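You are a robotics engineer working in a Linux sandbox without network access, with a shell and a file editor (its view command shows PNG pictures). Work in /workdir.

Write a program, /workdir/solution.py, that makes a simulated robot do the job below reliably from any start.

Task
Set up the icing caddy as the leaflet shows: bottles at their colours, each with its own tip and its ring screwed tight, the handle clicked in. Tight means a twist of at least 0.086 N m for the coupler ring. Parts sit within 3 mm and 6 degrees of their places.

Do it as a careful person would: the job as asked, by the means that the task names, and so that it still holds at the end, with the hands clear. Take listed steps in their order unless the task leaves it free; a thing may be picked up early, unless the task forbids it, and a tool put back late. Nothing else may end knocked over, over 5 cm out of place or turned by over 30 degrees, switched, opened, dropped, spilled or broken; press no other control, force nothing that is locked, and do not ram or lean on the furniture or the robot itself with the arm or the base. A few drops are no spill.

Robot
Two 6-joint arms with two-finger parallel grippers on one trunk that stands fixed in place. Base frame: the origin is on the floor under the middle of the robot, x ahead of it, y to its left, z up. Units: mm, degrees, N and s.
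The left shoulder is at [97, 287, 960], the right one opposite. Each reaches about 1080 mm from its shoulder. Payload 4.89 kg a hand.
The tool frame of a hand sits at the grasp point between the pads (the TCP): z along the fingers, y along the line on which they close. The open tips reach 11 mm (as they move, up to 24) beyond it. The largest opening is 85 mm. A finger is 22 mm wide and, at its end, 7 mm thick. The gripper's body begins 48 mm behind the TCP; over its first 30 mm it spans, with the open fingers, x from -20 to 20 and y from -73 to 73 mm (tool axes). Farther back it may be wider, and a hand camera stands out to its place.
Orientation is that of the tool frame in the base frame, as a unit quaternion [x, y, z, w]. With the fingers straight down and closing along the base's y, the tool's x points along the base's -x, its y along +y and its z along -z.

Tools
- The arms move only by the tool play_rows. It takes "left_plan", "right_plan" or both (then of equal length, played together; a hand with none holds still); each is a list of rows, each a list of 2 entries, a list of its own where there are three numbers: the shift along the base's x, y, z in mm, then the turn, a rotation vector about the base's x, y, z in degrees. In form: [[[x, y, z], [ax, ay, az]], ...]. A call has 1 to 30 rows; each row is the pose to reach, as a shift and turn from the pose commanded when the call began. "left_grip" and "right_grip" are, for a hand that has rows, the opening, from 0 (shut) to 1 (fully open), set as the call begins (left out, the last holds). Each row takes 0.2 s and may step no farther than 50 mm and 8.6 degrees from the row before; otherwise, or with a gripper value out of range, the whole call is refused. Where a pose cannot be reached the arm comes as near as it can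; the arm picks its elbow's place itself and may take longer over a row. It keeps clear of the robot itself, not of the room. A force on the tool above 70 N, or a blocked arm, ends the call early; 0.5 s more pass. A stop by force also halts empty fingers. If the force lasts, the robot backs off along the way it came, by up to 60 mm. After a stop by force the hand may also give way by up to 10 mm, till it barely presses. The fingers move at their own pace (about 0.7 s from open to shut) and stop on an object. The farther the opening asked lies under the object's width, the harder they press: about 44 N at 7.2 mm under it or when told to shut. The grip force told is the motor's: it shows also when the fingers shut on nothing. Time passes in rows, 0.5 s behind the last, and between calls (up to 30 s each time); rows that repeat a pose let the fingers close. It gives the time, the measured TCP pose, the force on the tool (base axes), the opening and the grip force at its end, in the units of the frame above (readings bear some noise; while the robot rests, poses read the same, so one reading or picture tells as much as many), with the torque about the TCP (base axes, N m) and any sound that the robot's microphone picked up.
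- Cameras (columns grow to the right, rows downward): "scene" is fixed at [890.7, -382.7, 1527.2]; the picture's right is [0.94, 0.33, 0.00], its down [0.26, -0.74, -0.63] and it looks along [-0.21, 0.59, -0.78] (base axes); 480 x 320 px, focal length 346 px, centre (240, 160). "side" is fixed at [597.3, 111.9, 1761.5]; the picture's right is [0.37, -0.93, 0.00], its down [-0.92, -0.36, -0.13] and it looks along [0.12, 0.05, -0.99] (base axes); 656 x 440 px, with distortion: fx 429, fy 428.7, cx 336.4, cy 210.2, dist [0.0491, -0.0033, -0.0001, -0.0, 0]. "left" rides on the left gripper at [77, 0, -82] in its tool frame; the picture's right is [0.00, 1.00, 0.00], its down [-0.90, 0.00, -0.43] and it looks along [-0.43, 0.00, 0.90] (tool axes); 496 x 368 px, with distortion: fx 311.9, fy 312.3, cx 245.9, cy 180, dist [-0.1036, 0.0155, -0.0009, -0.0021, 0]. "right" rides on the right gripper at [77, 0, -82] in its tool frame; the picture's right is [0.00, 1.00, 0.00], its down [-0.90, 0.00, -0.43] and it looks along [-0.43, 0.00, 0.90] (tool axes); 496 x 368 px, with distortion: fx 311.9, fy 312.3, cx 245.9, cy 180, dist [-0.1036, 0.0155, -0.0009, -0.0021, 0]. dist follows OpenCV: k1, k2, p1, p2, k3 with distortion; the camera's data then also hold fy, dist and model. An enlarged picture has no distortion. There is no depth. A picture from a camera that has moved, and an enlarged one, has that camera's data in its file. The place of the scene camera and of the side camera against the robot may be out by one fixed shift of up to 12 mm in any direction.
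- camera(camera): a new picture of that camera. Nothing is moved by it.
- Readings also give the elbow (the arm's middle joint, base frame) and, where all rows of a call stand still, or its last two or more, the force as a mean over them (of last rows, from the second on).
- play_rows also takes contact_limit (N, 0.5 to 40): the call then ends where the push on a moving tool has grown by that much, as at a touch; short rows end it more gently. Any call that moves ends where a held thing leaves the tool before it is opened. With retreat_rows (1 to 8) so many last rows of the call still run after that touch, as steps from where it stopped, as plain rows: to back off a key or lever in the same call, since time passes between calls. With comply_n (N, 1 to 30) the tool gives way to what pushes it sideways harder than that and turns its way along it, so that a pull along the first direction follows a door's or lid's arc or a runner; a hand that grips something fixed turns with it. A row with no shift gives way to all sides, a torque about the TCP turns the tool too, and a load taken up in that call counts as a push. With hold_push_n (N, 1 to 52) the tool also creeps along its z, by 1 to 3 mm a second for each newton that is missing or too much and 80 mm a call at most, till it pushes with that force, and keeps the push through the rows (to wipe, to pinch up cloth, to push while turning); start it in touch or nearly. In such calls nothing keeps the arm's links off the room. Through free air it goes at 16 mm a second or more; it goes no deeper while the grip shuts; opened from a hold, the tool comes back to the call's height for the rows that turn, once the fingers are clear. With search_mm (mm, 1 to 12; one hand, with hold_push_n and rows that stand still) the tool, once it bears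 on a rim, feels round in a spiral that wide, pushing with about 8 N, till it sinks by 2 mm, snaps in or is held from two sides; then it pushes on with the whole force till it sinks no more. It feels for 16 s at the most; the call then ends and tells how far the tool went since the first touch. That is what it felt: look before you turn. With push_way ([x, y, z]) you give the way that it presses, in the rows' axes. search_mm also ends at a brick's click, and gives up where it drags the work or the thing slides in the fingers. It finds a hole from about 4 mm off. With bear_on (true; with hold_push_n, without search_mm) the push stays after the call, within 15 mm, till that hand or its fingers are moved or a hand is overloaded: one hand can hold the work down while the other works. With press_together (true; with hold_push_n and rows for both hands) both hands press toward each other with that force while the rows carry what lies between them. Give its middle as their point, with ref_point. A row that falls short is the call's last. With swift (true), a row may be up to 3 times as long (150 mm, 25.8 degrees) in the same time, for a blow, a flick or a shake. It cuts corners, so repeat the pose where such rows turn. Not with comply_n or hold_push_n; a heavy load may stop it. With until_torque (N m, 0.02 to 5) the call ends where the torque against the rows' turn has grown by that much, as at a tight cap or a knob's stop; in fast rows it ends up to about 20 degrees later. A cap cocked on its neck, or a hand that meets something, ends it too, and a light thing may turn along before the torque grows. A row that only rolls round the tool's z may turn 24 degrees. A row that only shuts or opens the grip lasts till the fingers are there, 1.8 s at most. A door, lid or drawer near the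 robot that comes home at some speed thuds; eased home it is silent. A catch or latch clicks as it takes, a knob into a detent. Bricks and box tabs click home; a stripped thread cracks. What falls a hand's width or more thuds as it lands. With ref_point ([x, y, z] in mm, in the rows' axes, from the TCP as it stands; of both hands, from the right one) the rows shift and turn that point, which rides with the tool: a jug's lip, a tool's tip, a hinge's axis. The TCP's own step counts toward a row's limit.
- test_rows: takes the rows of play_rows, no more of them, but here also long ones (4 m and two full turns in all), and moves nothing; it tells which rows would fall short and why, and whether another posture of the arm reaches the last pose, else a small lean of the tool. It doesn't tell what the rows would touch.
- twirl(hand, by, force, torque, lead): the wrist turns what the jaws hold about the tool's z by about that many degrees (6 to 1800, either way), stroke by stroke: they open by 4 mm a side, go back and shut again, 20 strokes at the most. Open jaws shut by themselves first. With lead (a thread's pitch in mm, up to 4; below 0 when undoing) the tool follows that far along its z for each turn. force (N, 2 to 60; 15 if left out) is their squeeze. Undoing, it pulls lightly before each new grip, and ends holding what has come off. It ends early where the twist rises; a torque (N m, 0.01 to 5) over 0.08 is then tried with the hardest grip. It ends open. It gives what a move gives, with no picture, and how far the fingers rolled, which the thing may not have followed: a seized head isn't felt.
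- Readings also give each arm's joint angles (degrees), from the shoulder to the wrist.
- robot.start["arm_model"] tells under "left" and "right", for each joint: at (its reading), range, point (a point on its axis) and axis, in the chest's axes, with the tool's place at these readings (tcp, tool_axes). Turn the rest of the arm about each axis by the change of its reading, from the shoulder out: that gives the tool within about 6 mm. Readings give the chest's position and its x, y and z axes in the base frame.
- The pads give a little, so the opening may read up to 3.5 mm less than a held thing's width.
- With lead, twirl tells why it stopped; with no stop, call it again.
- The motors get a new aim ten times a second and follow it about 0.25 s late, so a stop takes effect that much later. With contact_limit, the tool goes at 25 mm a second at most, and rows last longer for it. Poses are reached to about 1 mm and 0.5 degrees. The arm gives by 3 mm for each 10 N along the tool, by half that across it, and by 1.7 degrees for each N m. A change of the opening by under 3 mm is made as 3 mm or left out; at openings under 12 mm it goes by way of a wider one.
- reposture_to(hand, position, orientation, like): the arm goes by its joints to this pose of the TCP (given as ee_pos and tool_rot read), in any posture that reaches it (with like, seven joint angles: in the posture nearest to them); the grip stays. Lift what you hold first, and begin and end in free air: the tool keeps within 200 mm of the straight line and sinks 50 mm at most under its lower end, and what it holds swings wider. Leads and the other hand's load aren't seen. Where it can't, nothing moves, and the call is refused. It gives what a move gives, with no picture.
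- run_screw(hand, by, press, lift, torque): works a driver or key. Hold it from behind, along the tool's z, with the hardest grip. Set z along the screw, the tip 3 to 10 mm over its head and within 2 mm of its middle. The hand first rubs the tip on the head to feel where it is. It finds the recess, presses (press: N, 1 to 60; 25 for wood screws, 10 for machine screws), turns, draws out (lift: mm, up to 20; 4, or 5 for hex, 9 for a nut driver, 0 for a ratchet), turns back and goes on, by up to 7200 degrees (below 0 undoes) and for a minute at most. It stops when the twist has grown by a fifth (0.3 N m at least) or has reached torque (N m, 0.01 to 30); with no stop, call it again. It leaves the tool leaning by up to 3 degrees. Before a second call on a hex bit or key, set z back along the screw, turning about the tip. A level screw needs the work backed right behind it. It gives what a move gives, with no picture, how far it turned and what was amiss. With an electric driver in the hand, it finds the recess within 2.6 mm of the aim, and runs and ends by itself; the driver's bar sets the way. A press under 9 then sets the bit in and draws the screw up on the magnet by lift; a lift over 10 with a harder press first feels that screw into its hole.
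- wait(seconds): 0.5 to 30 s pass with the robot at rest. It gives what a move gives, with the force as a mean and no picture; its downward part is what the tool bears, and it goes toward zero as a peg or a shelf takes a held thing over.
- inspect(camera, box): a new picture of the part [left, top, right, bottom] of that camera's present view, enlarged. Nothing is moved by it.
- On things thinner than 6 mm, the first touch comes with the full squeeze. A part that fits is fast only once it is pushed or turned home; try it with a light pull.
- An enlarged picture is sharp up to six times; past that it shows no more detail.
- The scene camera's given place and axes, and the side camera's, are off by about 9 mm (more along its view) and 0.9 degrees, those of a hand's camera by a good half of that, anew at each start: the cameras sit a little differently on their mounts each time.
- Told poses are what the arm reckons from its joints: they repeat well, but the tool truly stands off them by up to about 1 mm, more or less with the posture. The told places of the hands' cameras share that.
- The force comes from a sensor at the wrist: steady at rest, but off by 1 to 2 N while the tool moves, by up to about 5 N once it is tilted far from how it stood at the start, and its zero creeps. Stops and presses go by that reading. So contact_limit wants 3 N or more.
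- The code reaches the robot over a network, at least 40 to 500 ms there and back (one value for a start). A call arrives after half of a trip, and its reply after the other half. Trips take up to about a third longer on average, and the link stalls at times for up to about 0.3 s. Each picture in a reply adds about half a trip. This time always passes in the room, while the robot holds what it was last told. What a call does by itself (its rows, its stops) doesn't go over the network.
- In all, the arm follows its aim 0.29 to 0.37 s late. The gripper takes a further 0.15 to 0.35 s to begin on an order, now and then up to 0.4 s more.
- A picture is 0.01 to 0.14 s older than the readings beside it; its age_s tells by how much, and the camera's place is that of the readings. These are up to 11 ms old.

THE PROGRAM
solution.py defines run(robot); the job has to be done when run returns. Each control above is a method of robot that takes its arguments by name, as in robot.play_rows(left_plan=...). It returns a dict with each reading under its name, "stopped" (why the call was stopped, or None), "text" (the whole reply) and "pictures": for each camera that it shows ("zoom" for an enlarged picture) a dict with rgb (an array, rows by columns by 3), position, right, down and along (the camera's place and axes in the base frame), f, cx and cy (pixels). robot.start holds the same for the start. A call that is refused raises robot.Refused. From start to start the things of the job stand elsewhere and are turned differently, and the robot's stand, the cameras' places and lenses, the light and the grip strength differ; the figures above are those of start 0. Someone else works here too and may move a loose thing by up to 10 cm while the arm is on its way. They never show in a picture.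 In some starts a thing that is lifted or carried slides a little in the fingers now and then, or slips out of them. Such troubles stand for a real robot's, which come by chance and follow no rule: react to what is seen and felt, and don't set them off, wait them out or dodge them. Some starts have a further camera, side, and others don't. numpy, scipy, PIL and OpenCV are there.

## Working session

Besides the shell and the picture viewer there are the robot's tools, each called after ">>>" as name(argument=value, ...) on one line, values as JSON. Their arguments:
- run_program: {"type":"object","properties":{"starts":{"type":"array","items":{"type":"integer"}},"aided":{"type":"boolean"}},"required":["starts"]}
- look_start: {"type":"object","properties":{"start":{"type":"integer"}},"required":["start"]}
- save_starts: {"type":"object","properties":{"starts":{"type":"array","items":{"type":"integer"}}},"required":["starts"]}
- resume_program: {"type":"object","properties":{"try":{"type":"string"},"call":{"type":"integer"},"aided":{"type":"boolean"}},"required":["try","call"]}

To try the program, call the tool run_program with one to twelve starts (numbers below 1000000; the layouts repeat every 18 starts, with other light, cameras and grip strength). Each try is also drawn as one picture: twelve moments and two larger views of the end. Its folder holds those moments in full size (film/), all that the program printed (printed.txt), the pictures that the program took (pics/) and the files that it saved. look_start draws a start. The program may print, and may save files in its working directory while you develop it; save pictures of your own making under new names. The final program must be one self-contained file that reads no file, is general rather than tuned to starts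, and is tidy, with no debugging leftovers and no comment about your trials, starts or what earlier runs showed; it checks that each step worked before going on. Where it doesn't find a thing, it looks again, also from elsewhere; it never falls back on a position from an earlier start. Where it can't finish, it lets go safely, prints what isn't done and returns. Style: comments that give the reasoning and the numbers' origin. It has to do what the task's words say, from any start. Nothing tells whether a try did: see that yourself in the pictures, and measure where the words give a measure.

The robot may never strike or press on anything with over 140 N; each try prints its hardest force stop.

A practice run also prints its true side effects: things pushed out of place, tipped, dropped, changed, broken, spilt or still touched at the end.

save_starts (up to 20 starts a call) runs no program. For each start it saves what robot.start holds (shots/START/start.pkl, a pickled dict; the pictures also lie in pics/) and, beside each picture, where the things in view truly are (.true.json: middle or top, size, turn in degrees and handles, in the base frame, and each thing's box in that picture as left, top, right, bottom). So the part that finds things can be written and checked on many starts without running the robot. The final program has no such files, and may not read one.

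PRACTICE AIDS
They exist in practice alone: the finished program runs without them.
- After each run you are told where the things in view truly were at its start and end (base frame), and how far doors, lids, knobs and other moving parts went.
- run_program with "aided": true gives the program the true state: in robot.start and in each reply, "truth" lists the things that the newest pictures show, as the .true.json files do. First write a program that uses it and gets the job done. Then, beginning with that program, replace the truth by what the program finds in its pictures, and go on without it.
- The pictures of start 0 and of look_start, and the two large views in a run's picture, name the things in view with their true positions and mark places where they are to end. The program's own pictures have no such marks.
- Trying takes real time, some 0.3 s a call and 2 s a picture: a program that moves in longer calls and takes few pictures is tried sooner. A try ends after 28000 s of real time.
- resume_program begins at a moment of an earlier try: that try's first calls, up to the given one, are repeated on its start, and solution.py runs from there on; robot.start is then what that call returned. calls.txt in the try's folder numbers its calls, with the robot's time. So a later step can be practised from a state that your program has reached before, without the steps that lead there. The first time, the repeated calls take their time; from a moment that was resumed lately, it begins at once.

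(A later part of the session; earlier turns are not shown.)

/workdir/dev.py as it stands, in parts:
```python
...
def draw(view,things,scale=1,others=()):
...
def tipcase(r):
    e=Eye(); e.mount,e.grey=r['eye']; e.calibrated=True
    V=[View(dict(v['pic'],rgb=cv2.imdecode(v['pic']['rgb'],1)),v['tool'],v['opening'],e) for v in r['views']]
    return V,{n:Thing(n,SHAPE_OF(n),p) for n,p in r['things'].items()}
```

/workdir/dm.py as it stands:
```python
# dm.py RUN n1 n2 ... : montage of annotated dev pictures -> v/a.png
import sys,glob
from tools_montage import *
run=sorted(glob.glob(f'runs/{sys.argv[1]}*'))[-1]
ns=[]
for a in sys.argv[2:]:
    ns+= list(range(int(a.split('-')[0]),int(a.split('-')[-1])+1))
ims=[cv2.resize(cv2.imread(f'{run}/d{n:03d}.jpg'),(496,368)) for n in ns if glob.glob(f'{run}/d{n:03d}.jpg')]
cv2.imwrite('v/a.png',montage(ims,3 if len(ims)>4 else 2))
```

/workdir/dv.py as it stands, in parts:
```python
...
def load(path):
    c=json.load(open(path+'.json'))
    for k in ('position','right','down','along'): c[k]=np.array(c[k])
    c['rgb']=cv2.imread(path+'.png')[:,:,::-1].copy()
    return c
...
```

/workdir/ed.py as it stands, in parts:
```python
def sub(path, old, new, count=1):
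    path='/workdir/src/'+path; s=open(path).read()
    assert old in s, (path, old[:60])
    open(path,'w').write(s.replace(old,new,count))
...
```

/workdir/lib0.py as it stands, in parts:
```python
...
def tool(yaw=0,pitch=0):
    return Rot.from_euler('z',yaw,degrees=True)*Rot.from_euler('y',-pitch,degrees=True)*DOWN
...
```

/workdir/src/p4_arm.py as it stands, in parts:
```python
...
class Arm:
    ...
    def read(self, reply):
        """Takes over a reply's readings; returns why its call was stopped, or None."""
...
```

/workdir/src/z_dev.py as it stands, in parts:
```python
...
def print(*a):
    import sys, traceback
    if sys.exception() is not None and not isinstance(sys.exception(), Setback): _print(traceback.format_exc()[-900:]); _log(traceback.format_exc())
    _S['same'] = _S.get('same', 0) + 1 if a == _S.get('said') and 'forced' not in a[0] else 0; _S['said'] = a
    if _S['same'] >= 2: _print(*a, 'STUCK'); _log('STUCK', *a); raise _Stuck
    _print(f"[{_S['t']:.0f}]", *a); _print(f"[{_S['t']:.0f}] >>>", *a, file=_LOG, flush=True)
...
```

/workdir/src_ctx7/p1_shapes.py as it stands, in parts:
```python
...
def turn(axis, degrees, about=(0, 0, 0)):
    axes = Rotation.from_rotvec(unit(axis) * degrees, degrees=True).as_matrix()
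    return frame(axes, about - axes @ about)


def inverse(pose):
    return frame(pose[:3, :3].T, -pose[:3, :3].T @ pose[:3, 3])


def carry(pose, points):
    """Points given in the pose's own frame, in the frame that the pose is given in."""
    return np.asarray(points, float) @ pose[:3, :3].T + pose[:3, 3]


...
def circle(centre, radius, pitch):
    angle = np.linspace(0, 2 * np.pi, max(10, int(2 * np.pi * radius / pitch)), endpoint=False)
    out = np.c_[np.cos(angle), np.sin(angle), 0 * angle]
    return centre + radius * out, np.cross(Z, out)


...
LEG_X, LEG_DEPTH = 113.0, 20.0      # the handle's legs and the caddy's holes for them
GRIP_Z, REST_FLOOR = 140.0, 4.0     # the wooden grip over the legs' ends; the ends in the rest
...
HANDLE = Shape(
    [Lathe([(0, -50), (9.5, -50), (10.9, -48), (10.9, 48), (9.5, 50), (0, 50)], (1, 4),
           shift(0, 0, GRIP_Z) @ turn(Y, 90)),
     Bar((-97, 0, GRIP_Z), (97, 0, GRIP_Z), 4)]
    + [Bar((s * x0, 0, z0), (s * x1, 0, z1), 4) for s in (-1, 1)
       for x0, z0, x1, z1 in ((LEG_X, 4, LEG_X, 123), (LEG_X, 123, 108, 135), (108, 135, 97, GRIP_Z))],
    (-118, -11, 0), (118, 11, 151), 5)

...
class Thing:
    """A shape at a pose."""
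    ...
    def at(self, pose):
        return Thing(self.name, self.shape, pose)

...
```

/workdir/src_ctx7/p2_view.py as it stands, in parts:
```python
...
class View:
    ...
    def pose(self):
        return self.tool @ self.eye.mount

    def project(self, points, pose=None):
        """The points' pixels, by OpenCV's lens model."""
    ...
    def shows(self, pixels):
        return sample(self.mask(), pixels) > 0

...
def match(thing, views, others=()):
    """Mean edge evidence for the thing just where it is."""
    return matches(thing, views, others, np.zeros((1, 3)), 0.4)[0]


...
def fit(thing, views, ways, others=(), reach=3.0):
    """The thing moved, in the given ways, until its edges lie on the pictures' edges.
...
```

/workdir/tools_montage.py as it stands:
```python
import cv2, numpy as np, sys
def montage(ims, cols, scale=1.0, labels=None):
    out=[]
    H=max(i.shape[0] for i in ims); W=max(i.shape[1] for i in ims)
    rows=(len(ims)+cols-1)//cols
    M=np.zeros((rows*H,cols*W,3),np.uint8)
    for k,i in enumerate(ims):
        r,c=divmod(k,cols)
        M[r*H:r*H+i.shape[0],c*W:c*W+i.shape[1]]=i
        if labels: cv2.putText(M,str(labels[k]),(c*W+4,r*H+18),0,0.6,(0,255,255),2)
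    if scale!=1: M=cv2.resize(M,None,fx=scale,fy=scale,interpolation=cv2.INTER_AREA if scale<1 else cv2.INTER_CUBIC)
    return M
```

```bash
cd /workdir; grep -l -E "leant|hardest press" runs/030*/log.txt; for r in runs/030*; do echo "== $r"; grep -B5 -E ">>> Setback" $r/log.txt | grep -v "caddy:\|caddy \[\|^--\|close \|survey" | cut -c1-175; done
```

```text
== runs/030_start400
[863]   refit pink ring d [0.  0.  0.9] turn [0. 0. 0.] m 0.39 #67
[863] >>> The ring on the pink bottle is tight, at 0.17 N m.
[863] TAKE green ring left cost 5.7 open 52 lean 6 yaw -30 -> lean 6 yaw 43 [836.  250.4 826.1]
[872]   refit green ring d [ 0.2 -0.   0. ] turn [ 0.  0. -0.] m 0.53 #68
[890]     l [695.1  28.  924.3] F [0.1 0.3 0. ] Tz -0.03 w 28.2 g 0.0 | stopped in row 8 (left hand): the held thing left the tool; the commanded pose is now the measured one 
[890] >>> Setback: the left arm was stopped: stopped in row 8 (left hand): the held thing left the tool; the commanded pose is now the measured one.
== runs/030_start409
[168] TAKE blue bottle left cost 1.5 open 60 lean 6 yaw -22 -> lean 6 yaw -0 [836.3 134.  751.8]
[175]   refit blue bottle d [-0.7 -0.   0. ] turn [ 0.  0. -1.] m 0.57 #10
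[189]     l [919.6 216.  864.8] F [-0.2 -0.2 -1.2] Tz 0.01 w 36.1 g 0.1 | stopped in row 8 (left hand): the held thing left the tool; the commanded pose is now the measured on
[189] >>> Setback: the left arm was stopped: stopped in row 8 (left hand): the held thing left the tool; the commanded pose is now the measured one.
[398]   refit caddy d [ 0.2 -0.   0. ] turn [ 0.  0. -0.] m 0.65 #23
[398]   refit pink bottle d [ 0.3 -0.1 -0. ] turn [0.  0.  0.2] m 0.57 #24
[398] TAKE green bottle left cost 2.0 open 60 lean 0 yaw 28 -> lean 0 yaw -90 [836.4 199.8 751.5]
[403]   refit green bottle d [-0.1  0.1  0. ] turn [ 0.   0.  -0.1] m 0.62 #25
[417]     l [744.7 342.6 844. ] F [-1.  -0.3 -0.5] Tz -0.02 w 35.6 g 0.0 | stopped in row 5 (left hand): the held thing left the tool; the commanded pose is now the measured o
[417] >>> Setback: the left arm was stopped: stopped in row 5 (left hand): the held thing left the tool; the commanded pose is now the measured one.
== runs/030_start413
[164] TAKE blue bottle left cost 2.0 open 60 lean 6 yaw 93 -> lean 6 yaw -0 [835.4 232.5 752.2]
[171]   refit blue bottle d [ 0.4  0.7 -0. ] turn [0.  0.  0.2] m 0.58 #10
[189]   in hand blue bottle d [-0.  0.  0.] turn [ 0. -0.  0.] m 0.37->0.37 w 40.9 g 18.8 #11 
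[189]   refit caddy d [0.3 0.2 0.2] turn [ 0.  0. -0.] m 0.61 #12
[194]     l [833.2 232.2 847.7] F [ 0.2 -0.2 -0.2] Tz 0.03 w 36.0 g 0.0 | stopped in row 6 (left hand): the held thing left the tool; the commanded pose is now the measured on
[194] >>> Setback: the blue bottle slipped out of the fingers.
[752]     l [817.1 227.9 861.9] F [ 1.7 -2.5  1.1] Tz 0.34 w 15.7 g 19.2 | touch 
[752]   lowered 1.1
[756]   refit black tip d [ 0.9  0.8 -0. ] turn [-0. -0. -0.] m 0.59 #56
[756] TAKE blue ring left cost 5.5 open 52 lean 6 yaw -0 -> lean 6 yaw 29 [834.9 232.3 826.9]
[761]   refit blue ring d [ 0.2 -0.1  0. ] turn [ 0.  0. -0.] m 0.52 #57
== runs/030_start414
== runs/030_start415
[302]   refit caddy d [-0.1 -0.2  0. ] turn [ 0.  0. -0.] m 0.57 #23
[302]   refit green bottle d [-0.1 -0.2 -0. ] turn [ 0.  -0.   2.1] m 0.54 #24
[302] TAKE black tip left cost 8.0 open 32 lean 0 yaw -150 -> lean 0 yaw -15 [835.8 133.5 833. ]
[309]   refit black tip d [0.4 0.3 0. ] turn [0. 0. 0.] m 0.59 #25
[328]     l [891.3 150.7 893.5] F [ 0.  -1.   0.3] Tz 0.01 w 12.4 g 0.0 | stopped in row 11 (left hand): the held thing left the tool; the commanded pose is now the measured o
[328] >>> Setback: the left arm was stopped: stopped in row 11 (left hand): the held thing left the tool; the commanded pose is now the measured one.
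[1043]   refit blue bottle d [-0.6  0.1  0. ] turn [0.  0.  0.4] m 0.54 #69
[1043]   refit blue ring d [0.  0.  0.1] turn [0. 0. 0.] m 0.41 #70
[1043] >>> The ring on the blue bottle is tight, at 0.17 N m.
[1043] TAKE pink ring left cost 5.5 open 52 lean 6 yaw -15 -> lean 6 yaw -14 [835.9 266.4 826. ]
[1049]   refit pink ring d [0.3 0.1 0. ] turn [ 0.  0. -0.] m 0.51 #71
== runs/030_start416
[200]   refit caddy d [0.2 0.2 0. ] turn [0. 0. 0.] m 0.65 #13
[200]   refit blue bottle d [ 0.3 -0.   0. ] turn [ 0.  -0.  -0.3] m 0.59 #14
[200] TAKE pink bottle left cost 1.4 open 60 lean 0 yaw 30 -> lean 0 yaw 0 [885.6 366.9 751.4]
[204]   refit pink bottle d [-0.1  0.2  0. ] turn [ 0.   0.  -0.9] m 0.62 #15
[218]     l [833.  369.1 869.7] F [-0.2  0.5  0.1] Tz 0.0 w 34.4 g 0.1 | stopped in row 7 (left hand): the held thing left the tool; the commanded pose is now the measured one
[218] >>> Setback: the left arm was stopped: stopped in row 7 (left hand): the held thing left the tool; the commanded pose is now the measured one.
[407]   refit caddy d [ 0.  -0.4  0. ] turn [ 0.  0. -0.] m 0.63 #28
[407]   refit pink bottle d [0.4 0.8 0. ] turn [ 0.  -0.  -0.3] m 0.58 #29
[407] TAKE green bottle left cost 2.0 open 60 lean 0 yaw 20 -> lean 0 yaw 90 [885.7 300.3 751.3]
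[412]   refit green bottle d [0.  0.2 0. ] turn [0.  0.  0.3] m 0.61 #30
[427]     l [810.9 434.5 898.6] F [0.4 0.4 0.2] Tz 0.01 w 34.0 g 0.1 | stopped in row 6 (left hand): the held thing left the tool; the commanded pose is now the measured one 
[427] >>> Setback: the left arm was stopped: stopped in row 6 (left hand): the held thing left the tool; the commanded pose is now the measured one.
[652]   refit caddy d [0.1 0.  0. ] turn [ 0.  0. -0.] m 0.61 #49
[652]   refit black tip d [ 0.6 -0.1  0. ] turn [ 0.  0. -0.] m 0.62 #50
[652] TAKE silver tip left cost 5.3 open 32 lean 12 yaw -15 -> lean 12 yaw -0 [886.1 367.7 833.2]
[656]   refit silver tip d [0.1 0.3 0. ] turn [0. 0. 0.] m 0.47 #51
[670]     l [852.  312.4 909.2] F [-0.4  0.5 -0.2] Tz 0.0 w 12.3 g 0.0 | stopped in row 11 (left hand): the held thing left the tool; the commanded pose is now the measured on
[670] >>> Setback: the left arm was stopped: stopped in row 11 (left hand): the held thing left the tool; the commanded pose is now the measured one.
[1772]   in hand handle d [ 0.1 -0.2 -1.5] turn [ 0.2 -0.3  0. ] m 0.48->0.49 w 21.7 g 29.2 #127 
[1772]   refit caddy d [-0.1 -0.3  0.1] turn [ 0.  0. -0.] m 0.58 #128
[1780]     l [883.3 296.1 923.7] F [0.1 0.5 0.2] Tz -0.06 w 21.7 g 28.9 | touch 
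[1780]   lowered 20.4
[1780]   in hand handle d [ 0.1 -0.   1. ] turn [ 0.   0.4 -0. ] m 0.46->0.46 w 21.7 g 28.9 #129 
[1782] >>> Setback: the handle didn't go into its place.
```

```bash
cd /workdir; awk -F'[][]' '$2>=1672 && $2<=1999' runs/030_start416/log.txt | grep -v "caddy:" | cut -c1-190; echo; awk -F'[][]' '$2>=756 && $2<=900' runs/030_start413/log.txt | grep -v "caddy:" | cut -c1-260 | head -20; echo; awk -F'[][]' '$2>=1043 && $2<=1190' runs/030_start415/log.txt | grep -v "caddy:" | cut -c1-260 | head -20
```

```text
[1672]   refit green bottle d [-0.9 -0.2 -0. ] turn [-0.   0.   0.3] m 0.58 #109
[1672]   refit green ring d [0.  0.  0.7] turn [0. 0. 0.] m 0.41 #110
[1672] >>> The ring on the green bottle is tight, at 0.23 N m.
[1672] TAKE handle left cost 4.7 open 50 lean 28 yaw 1 -> lean 28 yaw -84 [885.5 300.8 758.9]
[1678]   refit handle d [-1.1 -1.9 -0. ] turn [0.  0.  0.8] m 0.49 #111
[1700]   in hand handle d [ 1.2 -0.5  3.3] turn [0.5 2.9 0.1] m 0.42->0.48 w 21.7 g 29.2 #112 
[1700]   refit caddy d [ 0.2 -0.3 -0.6] turn [0.  0.  0.1] m 0.58 #113
[1711]     l [882.5 300.6 926.6] F [ 0.5  0.8 -1. ] Tz -0.04 w 21.7 g 28.3 | touch 
[1711]   lowered 20.8
[1711]   in hand handle d [ 1.5 -0.3 -2.9] turn [0.2 0.4 0.1] m 0.35->0.40 w 21.7 g 28.3 #114 
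[1714]   in hand handle d [0.7 0.  0.9] turn [ 0.  -0.1  0. ] m 0.43->0.44 w 21.7 g 28.2 #115 
[1714]   refit caddy d [-0.1  0.1  0.1] turn [ 0.  0. -0.] m 0.58 #116
[1725]     l [883.  299.5 925.8] F [-0.1  0.  -1.7] Tz 0.0 w 21.7 g 28.7 | touch 
[1725]   lowered 22.0
[1725]   in hand handle d [1.3 0.  1.3] turn [-0.   1.5  0. ] m 0.34->0.38 w 21.7 g 28.7 #117 
[1728]   in hand handle d [ 0.2  0.  -0.1] turn [-0.   0.1  0. ] m 0.40->0.40 w 21.7 g 28.6 #118 
[1728]   refit caddy d [ 0.1 -0.1  0.3] turn [0. 0. 0.] m 0.58 #119
[1739]     l [886.1 299.4 925.8] F [-0.1  0.2 -1.7] Tz 0.0 w 21.7 g 28.6 | touch 
[1739]   lowered 20.9
[1739]   in hand handle d [-1.1 -4.  -1. ] turn [ 3.9 -0.1  0.7] m 0.27->0.36 w 21.7 g 28.6 #120 
[1742]   in hand handle d [ 0.5  0.7 -1.6] turn [-0.7 -0.2 -0.1] m 0.40->0.41 w 21.7 g 28.4 #121 
[1742]   refit caddy d [-0.2 -0.1 -0.2] turn [0. 0. 0.] m 0.58 #122
[1753]     l [878.8 300.4 924. ] F [ 0.7 -0.1  1.1] Tz 0.0 w 21.7 g 29.0 | touch 
[1753]   lowered 20.2
[1753]   in hand handle d [0.4 0.  0.5] turn [ 0.   0.7 -0. ] m 0.40->0.44 w 21.7 g 29.0 #123 
[1757]   in hand handle d [-0.2  0.   0.5] turn [0. 0. 0.] m 0.41->0.41 w 21.7 g 29.3 #124 
[1757]   refit caddy d [0.1 0.4 0. ] turn [0. 0. 0.] m 0.58 #125
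[1768]     l [882.6 303.7 921.8] F [ 0.3 -1.5 -0.6] Tz -0.03 w 21.7 g 29.1 | touch 
[1768]   lowered 17.2
[1768]   in hand handle d [-0.1  0.  -0.3] turn [-0.  -0.2  0. ] m 0.47->0.47 w 21.7 g 29.1 #126 
[1772]   in hand handle d [ 0.1 -0.2 -1.5] turn [ 0.2 -0.3  0. ] m 0.48->0.49 w 21.7 g 29.2 #127 
[1772]   refit caddy d [-0.1 -0.3  0.1] turn [ 0.  0. -0.] m 0.58 #128
[1780]     l [883.3 296.1 923.7] F [0.1 0.5 0.2] Tz -0.06 w 21.7 g 28.9 | touch 
[1780]   lowered 20.4
[1780]   in hand handle d [ 0.1 -0.   1. ] turn [ 0.   0.4 -0. ] m 0.46->0.46 w 21.7 g 28.9 #129 
[1782] >>> Setback: the handle didn't go into its place.
[1788]   in hand handle d [ 0.1 -0.  -0.8] turn [ 0.  -0.1  0. ] m 0.49->0.49 w 21.7 g 28.6 #130 
[1788]   refit rest d [-0.1 -0.9  0. ] turn [0. 0. 0.] m 0.69 #131
[1798]     l [865.7 576.3 917.1] F [-0.3 -0.9  1.1] Tz 0.05 w 21.7 g 28.7 | touch 
[1798]   lowered 29.4
[1798]   in hand handle d [ 0.  -0.2 -0.1] turn [ 0.2 -0.1  0. ] m 0.50->0.50 w 21.7 g 28.7 #132 
[1801]   in hand handle d [-0.1  0.   0.5] turn [-0.   0.1 -0. ] m 0.48->0.48 w 21.7 g 28.1 #133 
[1801]   refit rest d [ 0.1 -0.   0. ] turn [ 0.  0. -0.] m 0.69 #134
[1811]     l [866.4 575.  917.9] F [ 0.4 -1.1  1.3] Tz 0.04 w 21.7 g 29.0 | touch 
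[1811]   lowered 29.7
[1811]   in hand handle d [ 0.2 -0.2 -0.2] turn [0.2 0.1 0. ] m 0.50->0.52 w 21.7 g 29.0 #135 
[1815]   in hand handle d [-0.2 -0.5  0. ] turn [ 0.5 -0.1  0.1] m 0.49->0.48 w 21.7 g 28.4 #136 
[1815]   refit rest d [-0.3  0.1  0. ] turn [0. 0. 0.] m 0.69 #137
[1825]     l [869.6 575.2 917.8] F [ 0.7 -0.4  1.2] Tz 0.04 w 21.3 g 28.6 | touch 
[1825]   lowered 29.5
[1825]   in hand handle d [-0.1 -0.5  0.2] turn [ 0.5 -0.   0.1] m 0.48->0.49 w 21.3 g 28.6 #138 
[1828]   in hand handle d [-0.2 -0.2 -2.3] turn [ 0.2 -0.8  0. ] m 0.48->0.49 w 21.3 g 28.9 #139 
[1828]   refit rest d [ 0.2 -0.   0. ] turn [0. 0. 0.] m 0.69 #140
[1838]     l [862.7 576.  917.9] F [ 0.  -0.8  0.9] Tz 0.03 w 21.3 g 29.3 | touch 
[1838]   lowered 31.0
[1838]   in hand handle d [-0.  -0.2  0.9] turn [0.2 0.2 0. ] m 0.47->0.48 w 21.3 g 29.3 #141 
[1842]   in hand handle d [-0.1 -0.2 -1.6] turn [ 0.2 -0.5  0. ] m 0.46->0.45 w 21.3 g 28.9 #142 
[1842]   refit rest d [-0.1 -0.2  0. ] turn [ 0.  0. -0.] m 0.70 #143
[1851]     l [866.7 579.1 918.5] F [ 0.  -0.8  0.8] Tz 0.07 w 21.3 g 28.9 | touch 
[1851]   lowered 31.9
[1851]   in hand handle d [-0.3 -0.   0.7] turn [-0.  -0.1  0. ] m 0.46->0.47 w 21.3 g 28.9 #144 
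[1855]   in hand handle d [-0.  -0.2 -0.7] turn [ 0.2 -0.2  0. ] m 0.46->0.46 w 21.3 g 28.7 #145 
[1855]   refit rest d [0.1 0.1 0. ] turn [ 0.  0. -0.] m 0.70 #146
[1868]     l [866.5 573.2 888.4] F [-0.1 -0.3  1.7] Tz 0.09 w 21.3 g 29.2 | touch 
[1868]   lowered 1.6
[1913] survey 6 level 739.1 wall 675 mount [ 1.7 -0.8 -2.3] cpu 321
[1913]       caddy [886. 301. 759.]; leaflet [1138.  351.  863.]; rest [866. 579. 756.]; rack [937.  61. 750.]; handle [867. 583. 819.]
[1913] TAKE handle left cost 4.7 open 50 lean 28 yaw 1 -> lean 28 yaw -84 [885.7 301.  758.9]
[1932]   refit handle d [-1.1 -0.5  0. ] turn [0.  0.  0.3] m 0.46 #147
[1952]   in hand handle d [-0.5 -3.  -0.9] turn [ 2.9 -0.4  0.8] m 0.38->0.43 w 21.7 g 28.8 #148 
[1952]   refit caddy d [-0.  -0.4 -0.3] turn [0.  0.  0.2] m 0.59 #149
[1965]     l [883.4 299.3 905.1] F [0.1 0.7 0.7] Tz -0.02 w 21.7 g 29.0 | touch 
[1965]   lowered 0.9
[1971]     l [883.2 299.8 903.9] F [ 2.2  0.5 14.1] Tz 0.02 w 21.7 g 28.9 |  ['heard: snap']
[1987]   refit caddy d [-0.8  0.2  0. ] turn [0.  0.  0.1] m 0.56 #150
[1987]   refit handle d [0.2 0.3 0. ] turn [-0.  -0.   0.1] m 0.49 #151
[1997] >>> The caddy is set up.
[1997] end cpu 323

[756]   refit black tip d [ 0.9  0.8 -0. ] turn [-0. -0. -0.] m 0.59 #56
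[756] TAKE blue ring left cost 5.5 open 52 lean 6 yaw -0 -> lean 6 yaw 29 [834.9 232.3 826.9]
[761]   refit blue ring d [ 0.2 -0.1  0. ] turn [ 0.  0. -0.] m 0.52 #57
[772] >>> Setback: the fingers didn't close on the blue ring.
[839]   close pink ring [658.3 326.7 748.7] tilt 0 edges 0.51 colour 1.00 
[854]   close green ring [681.5  44.8 748.7] tilt 0 edges 0.54 colour 1.00 
[869]   close blue ring [671.5 129.6 748.7] tilt 0 edges 0.53 colour 1.00 
[869] survey 4 level 740.2 wall 664 mount [ -1.6  -2.8 -10.8] cpu 240
[869]       caddy [836. 298. 760.]; leaflet [1097.  354.  864.]; rest [830. 569. 757.]; rack [855.  73. 751.]; handle [830. 568. 820.]; pink ring [658. 327. 749.]; green ring [682.  45. 749.]; blue ring [671. 130. 749.]
[869] TAKE blue ring left cost 5.5 open 52 lean 6 yaw -15 -> lean 6 yaw 29 [835.  232.1 827.1]
[875]   refit blue ring d [ 0. -0.  0.] turn [ 0.  0. -0.] m 0.50 #61
[894]   in hand blue ring d [-0.  0.  0.] turn [-0. -0. -0.] m 0.52->0.52 w 33.2 g 19.4 #62 
[894]   refit caddy d [ 0.3  0.4 -0.1] turn [0. 0. 0.] m 0.57 #63
[894]   refit blue bottle d [ 0.1 -0.3 -0. ] turn [0.  0.  0.8] m 0.58 #64
[894]   refit black tip d [-0.9 -0.5  0. ] turn [-0. -0. -0.] m 0.50 #65

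[1043]   refit blue bottle d [-0.6  0.1  0. ] turn [0.  0.  0.4] m 0.54 #69
[1043]   refit blue ring d [0.  0.  0.1] turn [0. 0. 0.] m 0.41 #70
[1043] >>> The ring on the blue bottle is tight, at 0.17 N m.
[1043] TAKE pink ring left cost 5.5 open 52 lean 6 yaw -15 -> lean 6 yaw -14 [835.9 266.4 826. ]
[1049]   refit pink ring d [0.3 0.1 0. ] turn [ 0.  0. -0.] m 0.51 #71
[1062] >>> Setback: the fingers didn't close on the pink ring.
[1137]   close pink ring [732.   98.  747.9] tilt 0 edges 0.55 colour 1.00 
[1152]   close green ring [784.9   7.5 747.9] tilt 0 edges 0.51 colour 1.00 
[1152] survey 4 level 739.4 wall 542 mount [-1.  -0.9 -2.2] cpu 203
[1152]       caddy [835. 200. 759.]; leaflet [1114.  245.  864.]; rest [824. 447. 756.]; rack [855. -25. 750.]; handle [824. 447. 819.]; pink ring [732.  98. 748.]; green ring [785.   7. 748.]
[1152] TAKE pink ring left cost 5.5 open 52 lean 6 yaw -15 -> lean 6 yaw -14 [836.  266.3 826.3]
[1159]   refit pink ring d [ 0.3 -0.2  0. ] turn [ 0.  0. -0.] m 0.52 #74
[1174]   in hand pink ring d [-0. -0. -0.] turn [0. 0. 0.] m 0.50->0.50 w 33.6 g 21.1 #75 
[1174]   refit caddy d [ 0.3 -0.2 -0.1] turn [0. 0. 0.] m 0.59 #76
[1174]   refit pink bottle d [ 0.  0. -0.] turn [-0.   0.  -2.3] m 0.59 #77
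[1174]   refit silver tip d [ 0.1 -0.   0. ] turn [-0.  0. -0.] m 0.47 #78
```

```bash
cd /workdir; python dm.py 030_start416 111 112 114 120 129 148; for f in runs/02[3-6]*/log.txt runs/030*/log.txt; do awk -v f=${f:5:12} '/TAKE handle/ {on=1; printf "\n%s %s %s %s %s:", f, $9, $11, $14, $16} on && /in hand handle/ {s=$0; sub(/.*turn /,"",s); sub(/ m .*/,"",s); if(c<1) printf " %s", s; c++} on && /lowered/ {printf " L%s", $3}' $f; done
```

```text
023_start72/ lean yaw lean yaw: [-0.5 -0.2 -0.1] L1.1
023_start74/ lean yaw lean yaw: [-0.2  0.2 -0.1] L1.8
023_start75/ lean yaw lean yaw: [-0.  -0.2  0. ] L1.4
023_start76/ lean yaw lean yaw: [-0.   0.5  0. ] L1.7
023_start85/ lean yaw lean yaw: [-0.   0.5  0. ] L1.8
023_start89/ lean yaw lean yaw: [-0.2  0.2 -0.1] L0.4
024_start77/ lean yaw lean yaw: [3.9 0.5 1. ] L20.9 L1.8
024_start78/ lean yaw lean yaw: [-0.2 -0.1 -0.1] L1.9
024_start79/ lean yaw lean yaw: [-0.2 -0.7 -0.1] L2.2
024_start80/ lean yaw lean yaw: [-0.   0.1 -0. ] L1.4
025_start199 lean yaw lean yaw: [-0.  -0.1  0. ] L1.4
025_start203 lean yaw lean yaw: [-0.2 -0.2 -0.1] L2.2
025_start204 lean yaw lean yaw: [ 0.   0.1 -0. ] L1.4
025_start205 lean yaw lean yaw: [ 0.   0.3 -0. ] L0.1
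025_start206 lean yaw lean yaw: [-0.   0.4  0. ] L1.8
025_start207 lean yaw lean yaw: [ 0.   0.5 -0. ] L1.1
026_start208 lean yaw lean yaw: [-0.5 -0.3 -0.1] L1.9
026_start209 lean yaw lean yaw: [0.5 0.3 0.1] L0.3
026_start210 lean yaw lean yaw: [ 2.4 -0.4  0.7] L19.4 L1.4
026_start212 lean yaw lean yaw: [ 0.   0.3 -0. ] L-0.3
026_start213 lean yaw lean yaw: [0.  0.1 0. ] L0.8
026_start214 lean yaw lean yaw: [ 0.2 -0.2  0.1] L1.9
030_start400 lean yaw lean yaw: [-0.   0.2  0. ] L1.2
030_start409 lean yaw lean yaw: [-0.2  1.1 -0.1] L2.1
030_start413 lean yaw lean yaw: [ 2.9 -0.1  0.8] L0.9
030_start414 lean yaw lean yaw: [-0.2  0.3 -0.1] L1.7
030_start415 lean yaw lean yaw: [0.  1.1 0. ] L2.6
030_start416 lean yaw lean yaw: [0.5 2.9 0.1] L20.8 L22.0 L20.9 L20.2 L17.2 L20.4 L29.4 L29.7 L29.5 L31.0 L31.9 L1.6
030_start416 lean yaw lean yaw: L0.9
```

View /workdir/v/a.png

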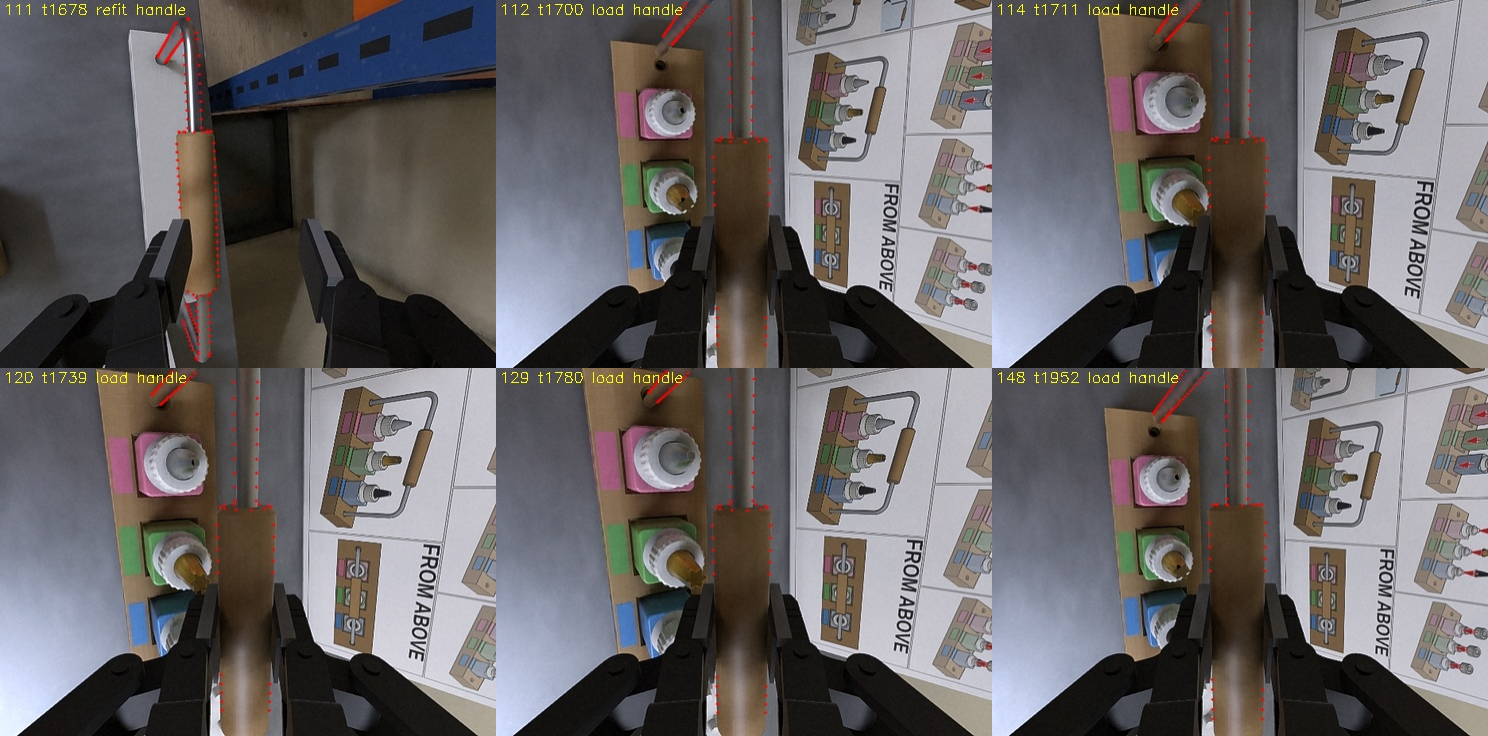

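```bash
cd /workdir; cat > t_hcases.py <<'EOF'
from dev import *
R=[]
for run in sorted(glob.glob('runs/02[3-9]*')+glob.glob('runs/03*')):
    try: d=pickle.load(open(run+'/dev.pkl','rb'))
    except FileNotFoundError: continue
    log=open(run+'/log.txt').read(); import re
    ts=[int(t) for t in re.findall(r'\[(\d+)\]\s+in hand handle',log)]; takes=[int(t) for t in re.findall(r'\[(\d+)\] TAKE handle',log)]
    used=set(); first={}
    for t in ts:
        k,v=next((k,v) for k,v in enumerate(d['views']) if round(v['t'])==t and v['load'] and k not in used); used.add(k)
        take=max(x for x in takes if x<=t); first.setdefault(take,v['load'][1])
        R.append(dict(tag=run[5:],t=t,take=take,nominal=first[take],view={k:v[k] for k in('pic','tool','opening')},eye=d['eyes']['left'],things=v['things']))
    for t in [int(t) for t in re.findall(r'\[(\d+)\]\s+refit handle',log)]:
        vs=[v for v in d['views'] if round(v['t'])==t and not v['load'] and v['things']['handle'][2,3]<750]
        if vs: v=vs[-1]; R.append(dict(tag=run[5:],t=t,take=None,view={k:v[k] for k in('pic','tool','opening')},eye=d['eyes']['left'],things=v['things']))
pickle.dump(R,open('data/hcases.pkl','wb')); print(len(R))
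EOF
python t_hcases.py; cat > t_h0.py <<'EOF'
from dev import *
R=pickle.load(open('data/hcases.pkl','rb')); ims=[]
for r in R:
    if r['take'] and (r['tag'],r['t']) in (('030_start416',1700),('030_start416',1711),('030_start416',1788),('030_start416',1952),('030_start414',0)) or r['take'] and r['tag'] in ('030_start414','030_start413','026_start210','024_start77'):
        (v,),_=tipcase(dict(r,views=[r['view']])); h=Thing('handle',HANDLE,v.tool@r['nominal'])
        end=max((carry(h.pose,(s*LEG_X,0,4)) for s in (-1,1)),key=lambda p:v.shows(v.project(p))); px=v.project(end).astype(int)
        im=draw(v,[h],4); x,y=np.clip(px*4-(150,170),0,None); im=im[y:y+300,x:x+300].copy(); cv2.putText(im,f"{r['tag'][9:]} {r['t']}",(3,290),0,.6,(0,255,255),2); ims.append(cv2.resize(im,(300,300)))
cv2.imwrite('v/a.png',montage(ims,5))
EOF
python t_h0.py
```

```text
86
```

View /workdir/v/a.png

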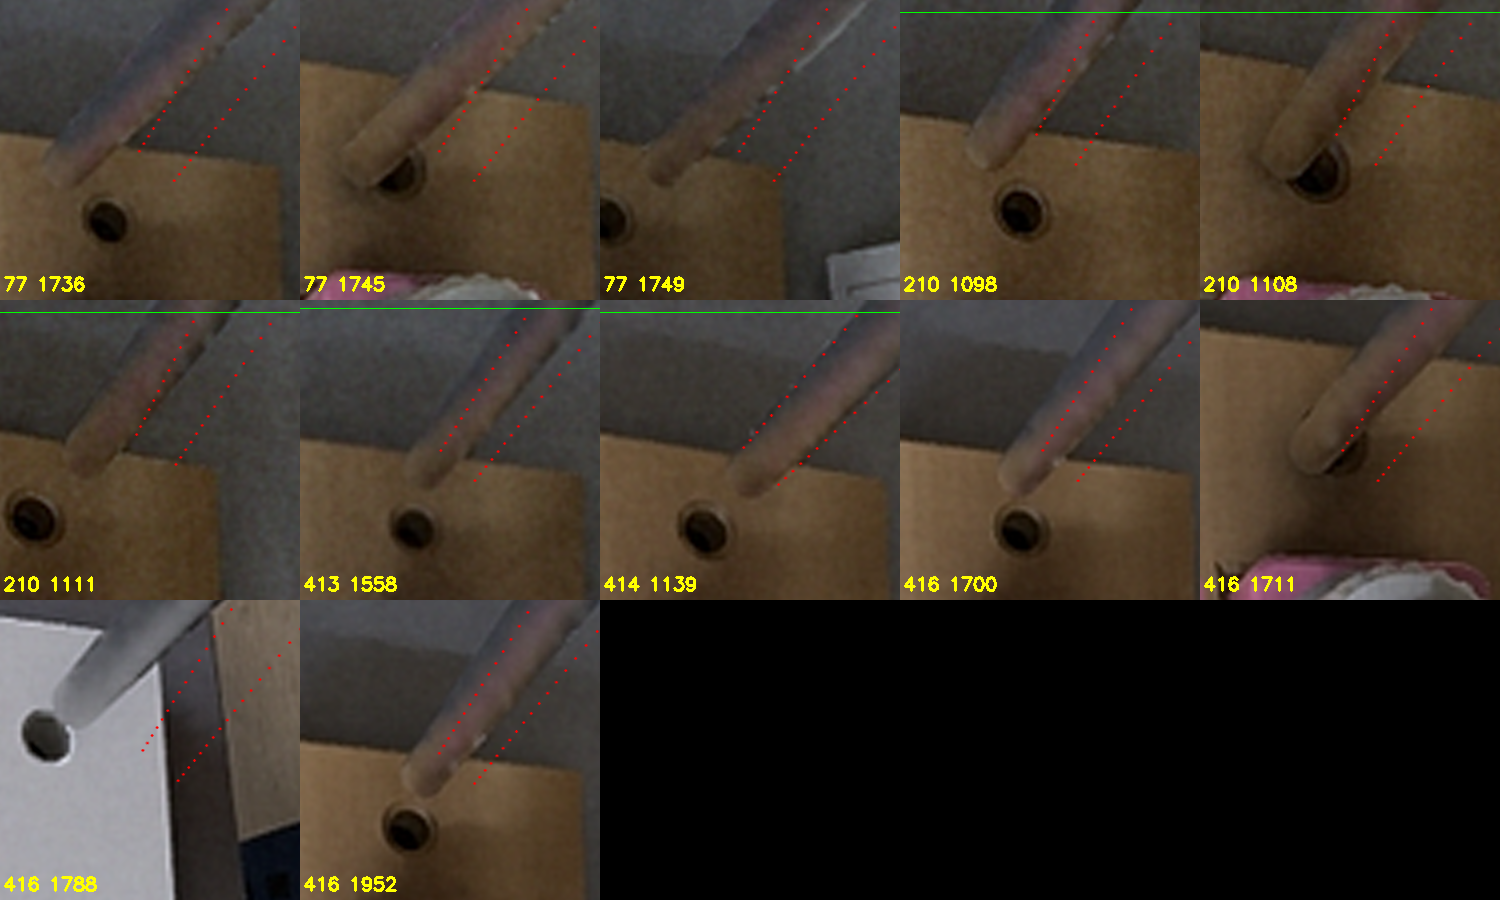

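```bash
cd /workdir; python - <<'EOF'
from ed import *
sub('p1_shapes.py','''    (-118, -11, 0), (118, 11, 151), 5)''','''    (-118, -11, 0), (118, 11, 151), 5,
    [circle((x, 0, 1.7), 3.3, 1) for x in (-LEG_X, LEG_X)])  # the legs' round ends, as seen from above''')
EOF
cat > t_h1.py <<'EOF'
from dev import *
R=pickle.load(open('data/hcases.pkl','rb')); ims=[]
def swung(h,roll,pitch):
    g=GRIP_Z*Z
    return h.at(h.pose@turn(Y,pitch,g)@turn(X,roll,g))
def measure(held,v):
    views=[v]; x,y,z=v.tool[:3,:3].T
    held=fit(held,views,[(False,x),(False,z)])
    best=(0,0)
    for rolls,pitches in ((np.arange(-12,12.1,.6),(-3,-1.5,0,1.5,3)),(np.arange(-.6,.7,.2),np.arange(-1,1.1,.5))):
        opts=[(best[0]+r,best[1]+p) for r in rolls for p in pitches]
        sc=[match(swung(held,*o),views)-0.008*abs(o[1])-0.001*abs(o[0]) for o in opts]
        best=opts[int(np.argmax(sc))]
    return swung(held,*best),best,max(sc)
for r in R:
    if not r['take']: continue
    (v,),_=tipcase(dict(r,views=[r['view']])); h0=Thing('handle',HANDLE,v.tool@r['nominal'])
    t0=time.time(); h,best,s=measure(h0,v)
    d=carry(inverse(h0.pose),carry(h.pose,(0,0,0)))
    print(r['tag'][4:],r['t'],np.round(best,1),round(s,2),'feet',d.round(1),f'{time.time()-t0:.1f}s')
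    if abs(best[0])>1 or abs(best[1])>1:
        end=max((carry(h.pose,(s*LEG_X,0,4)) for s in (-1,1)),key=lambda p:v.shows(v.project(p))); px=v.project(end).astype(int)
        im=draw(v,[h],4); x,y=np.clip(px*4-(100,170),0,None); im=im[y:y+250,x:x+250].copy(); cv2.putText(im,f"{r['tag'][9:]} {r['t']}",(3,240),0,.6,(0,255,255),2); ims.append(cv2.resize(im,(200,200)))
cv2.imwrite('v/a.png',montage(ims,7))
EOF
python t_h1.py | cut -c6- | paste - - | column -t -s$'\t'
```

```text
bash: column: command not found
```

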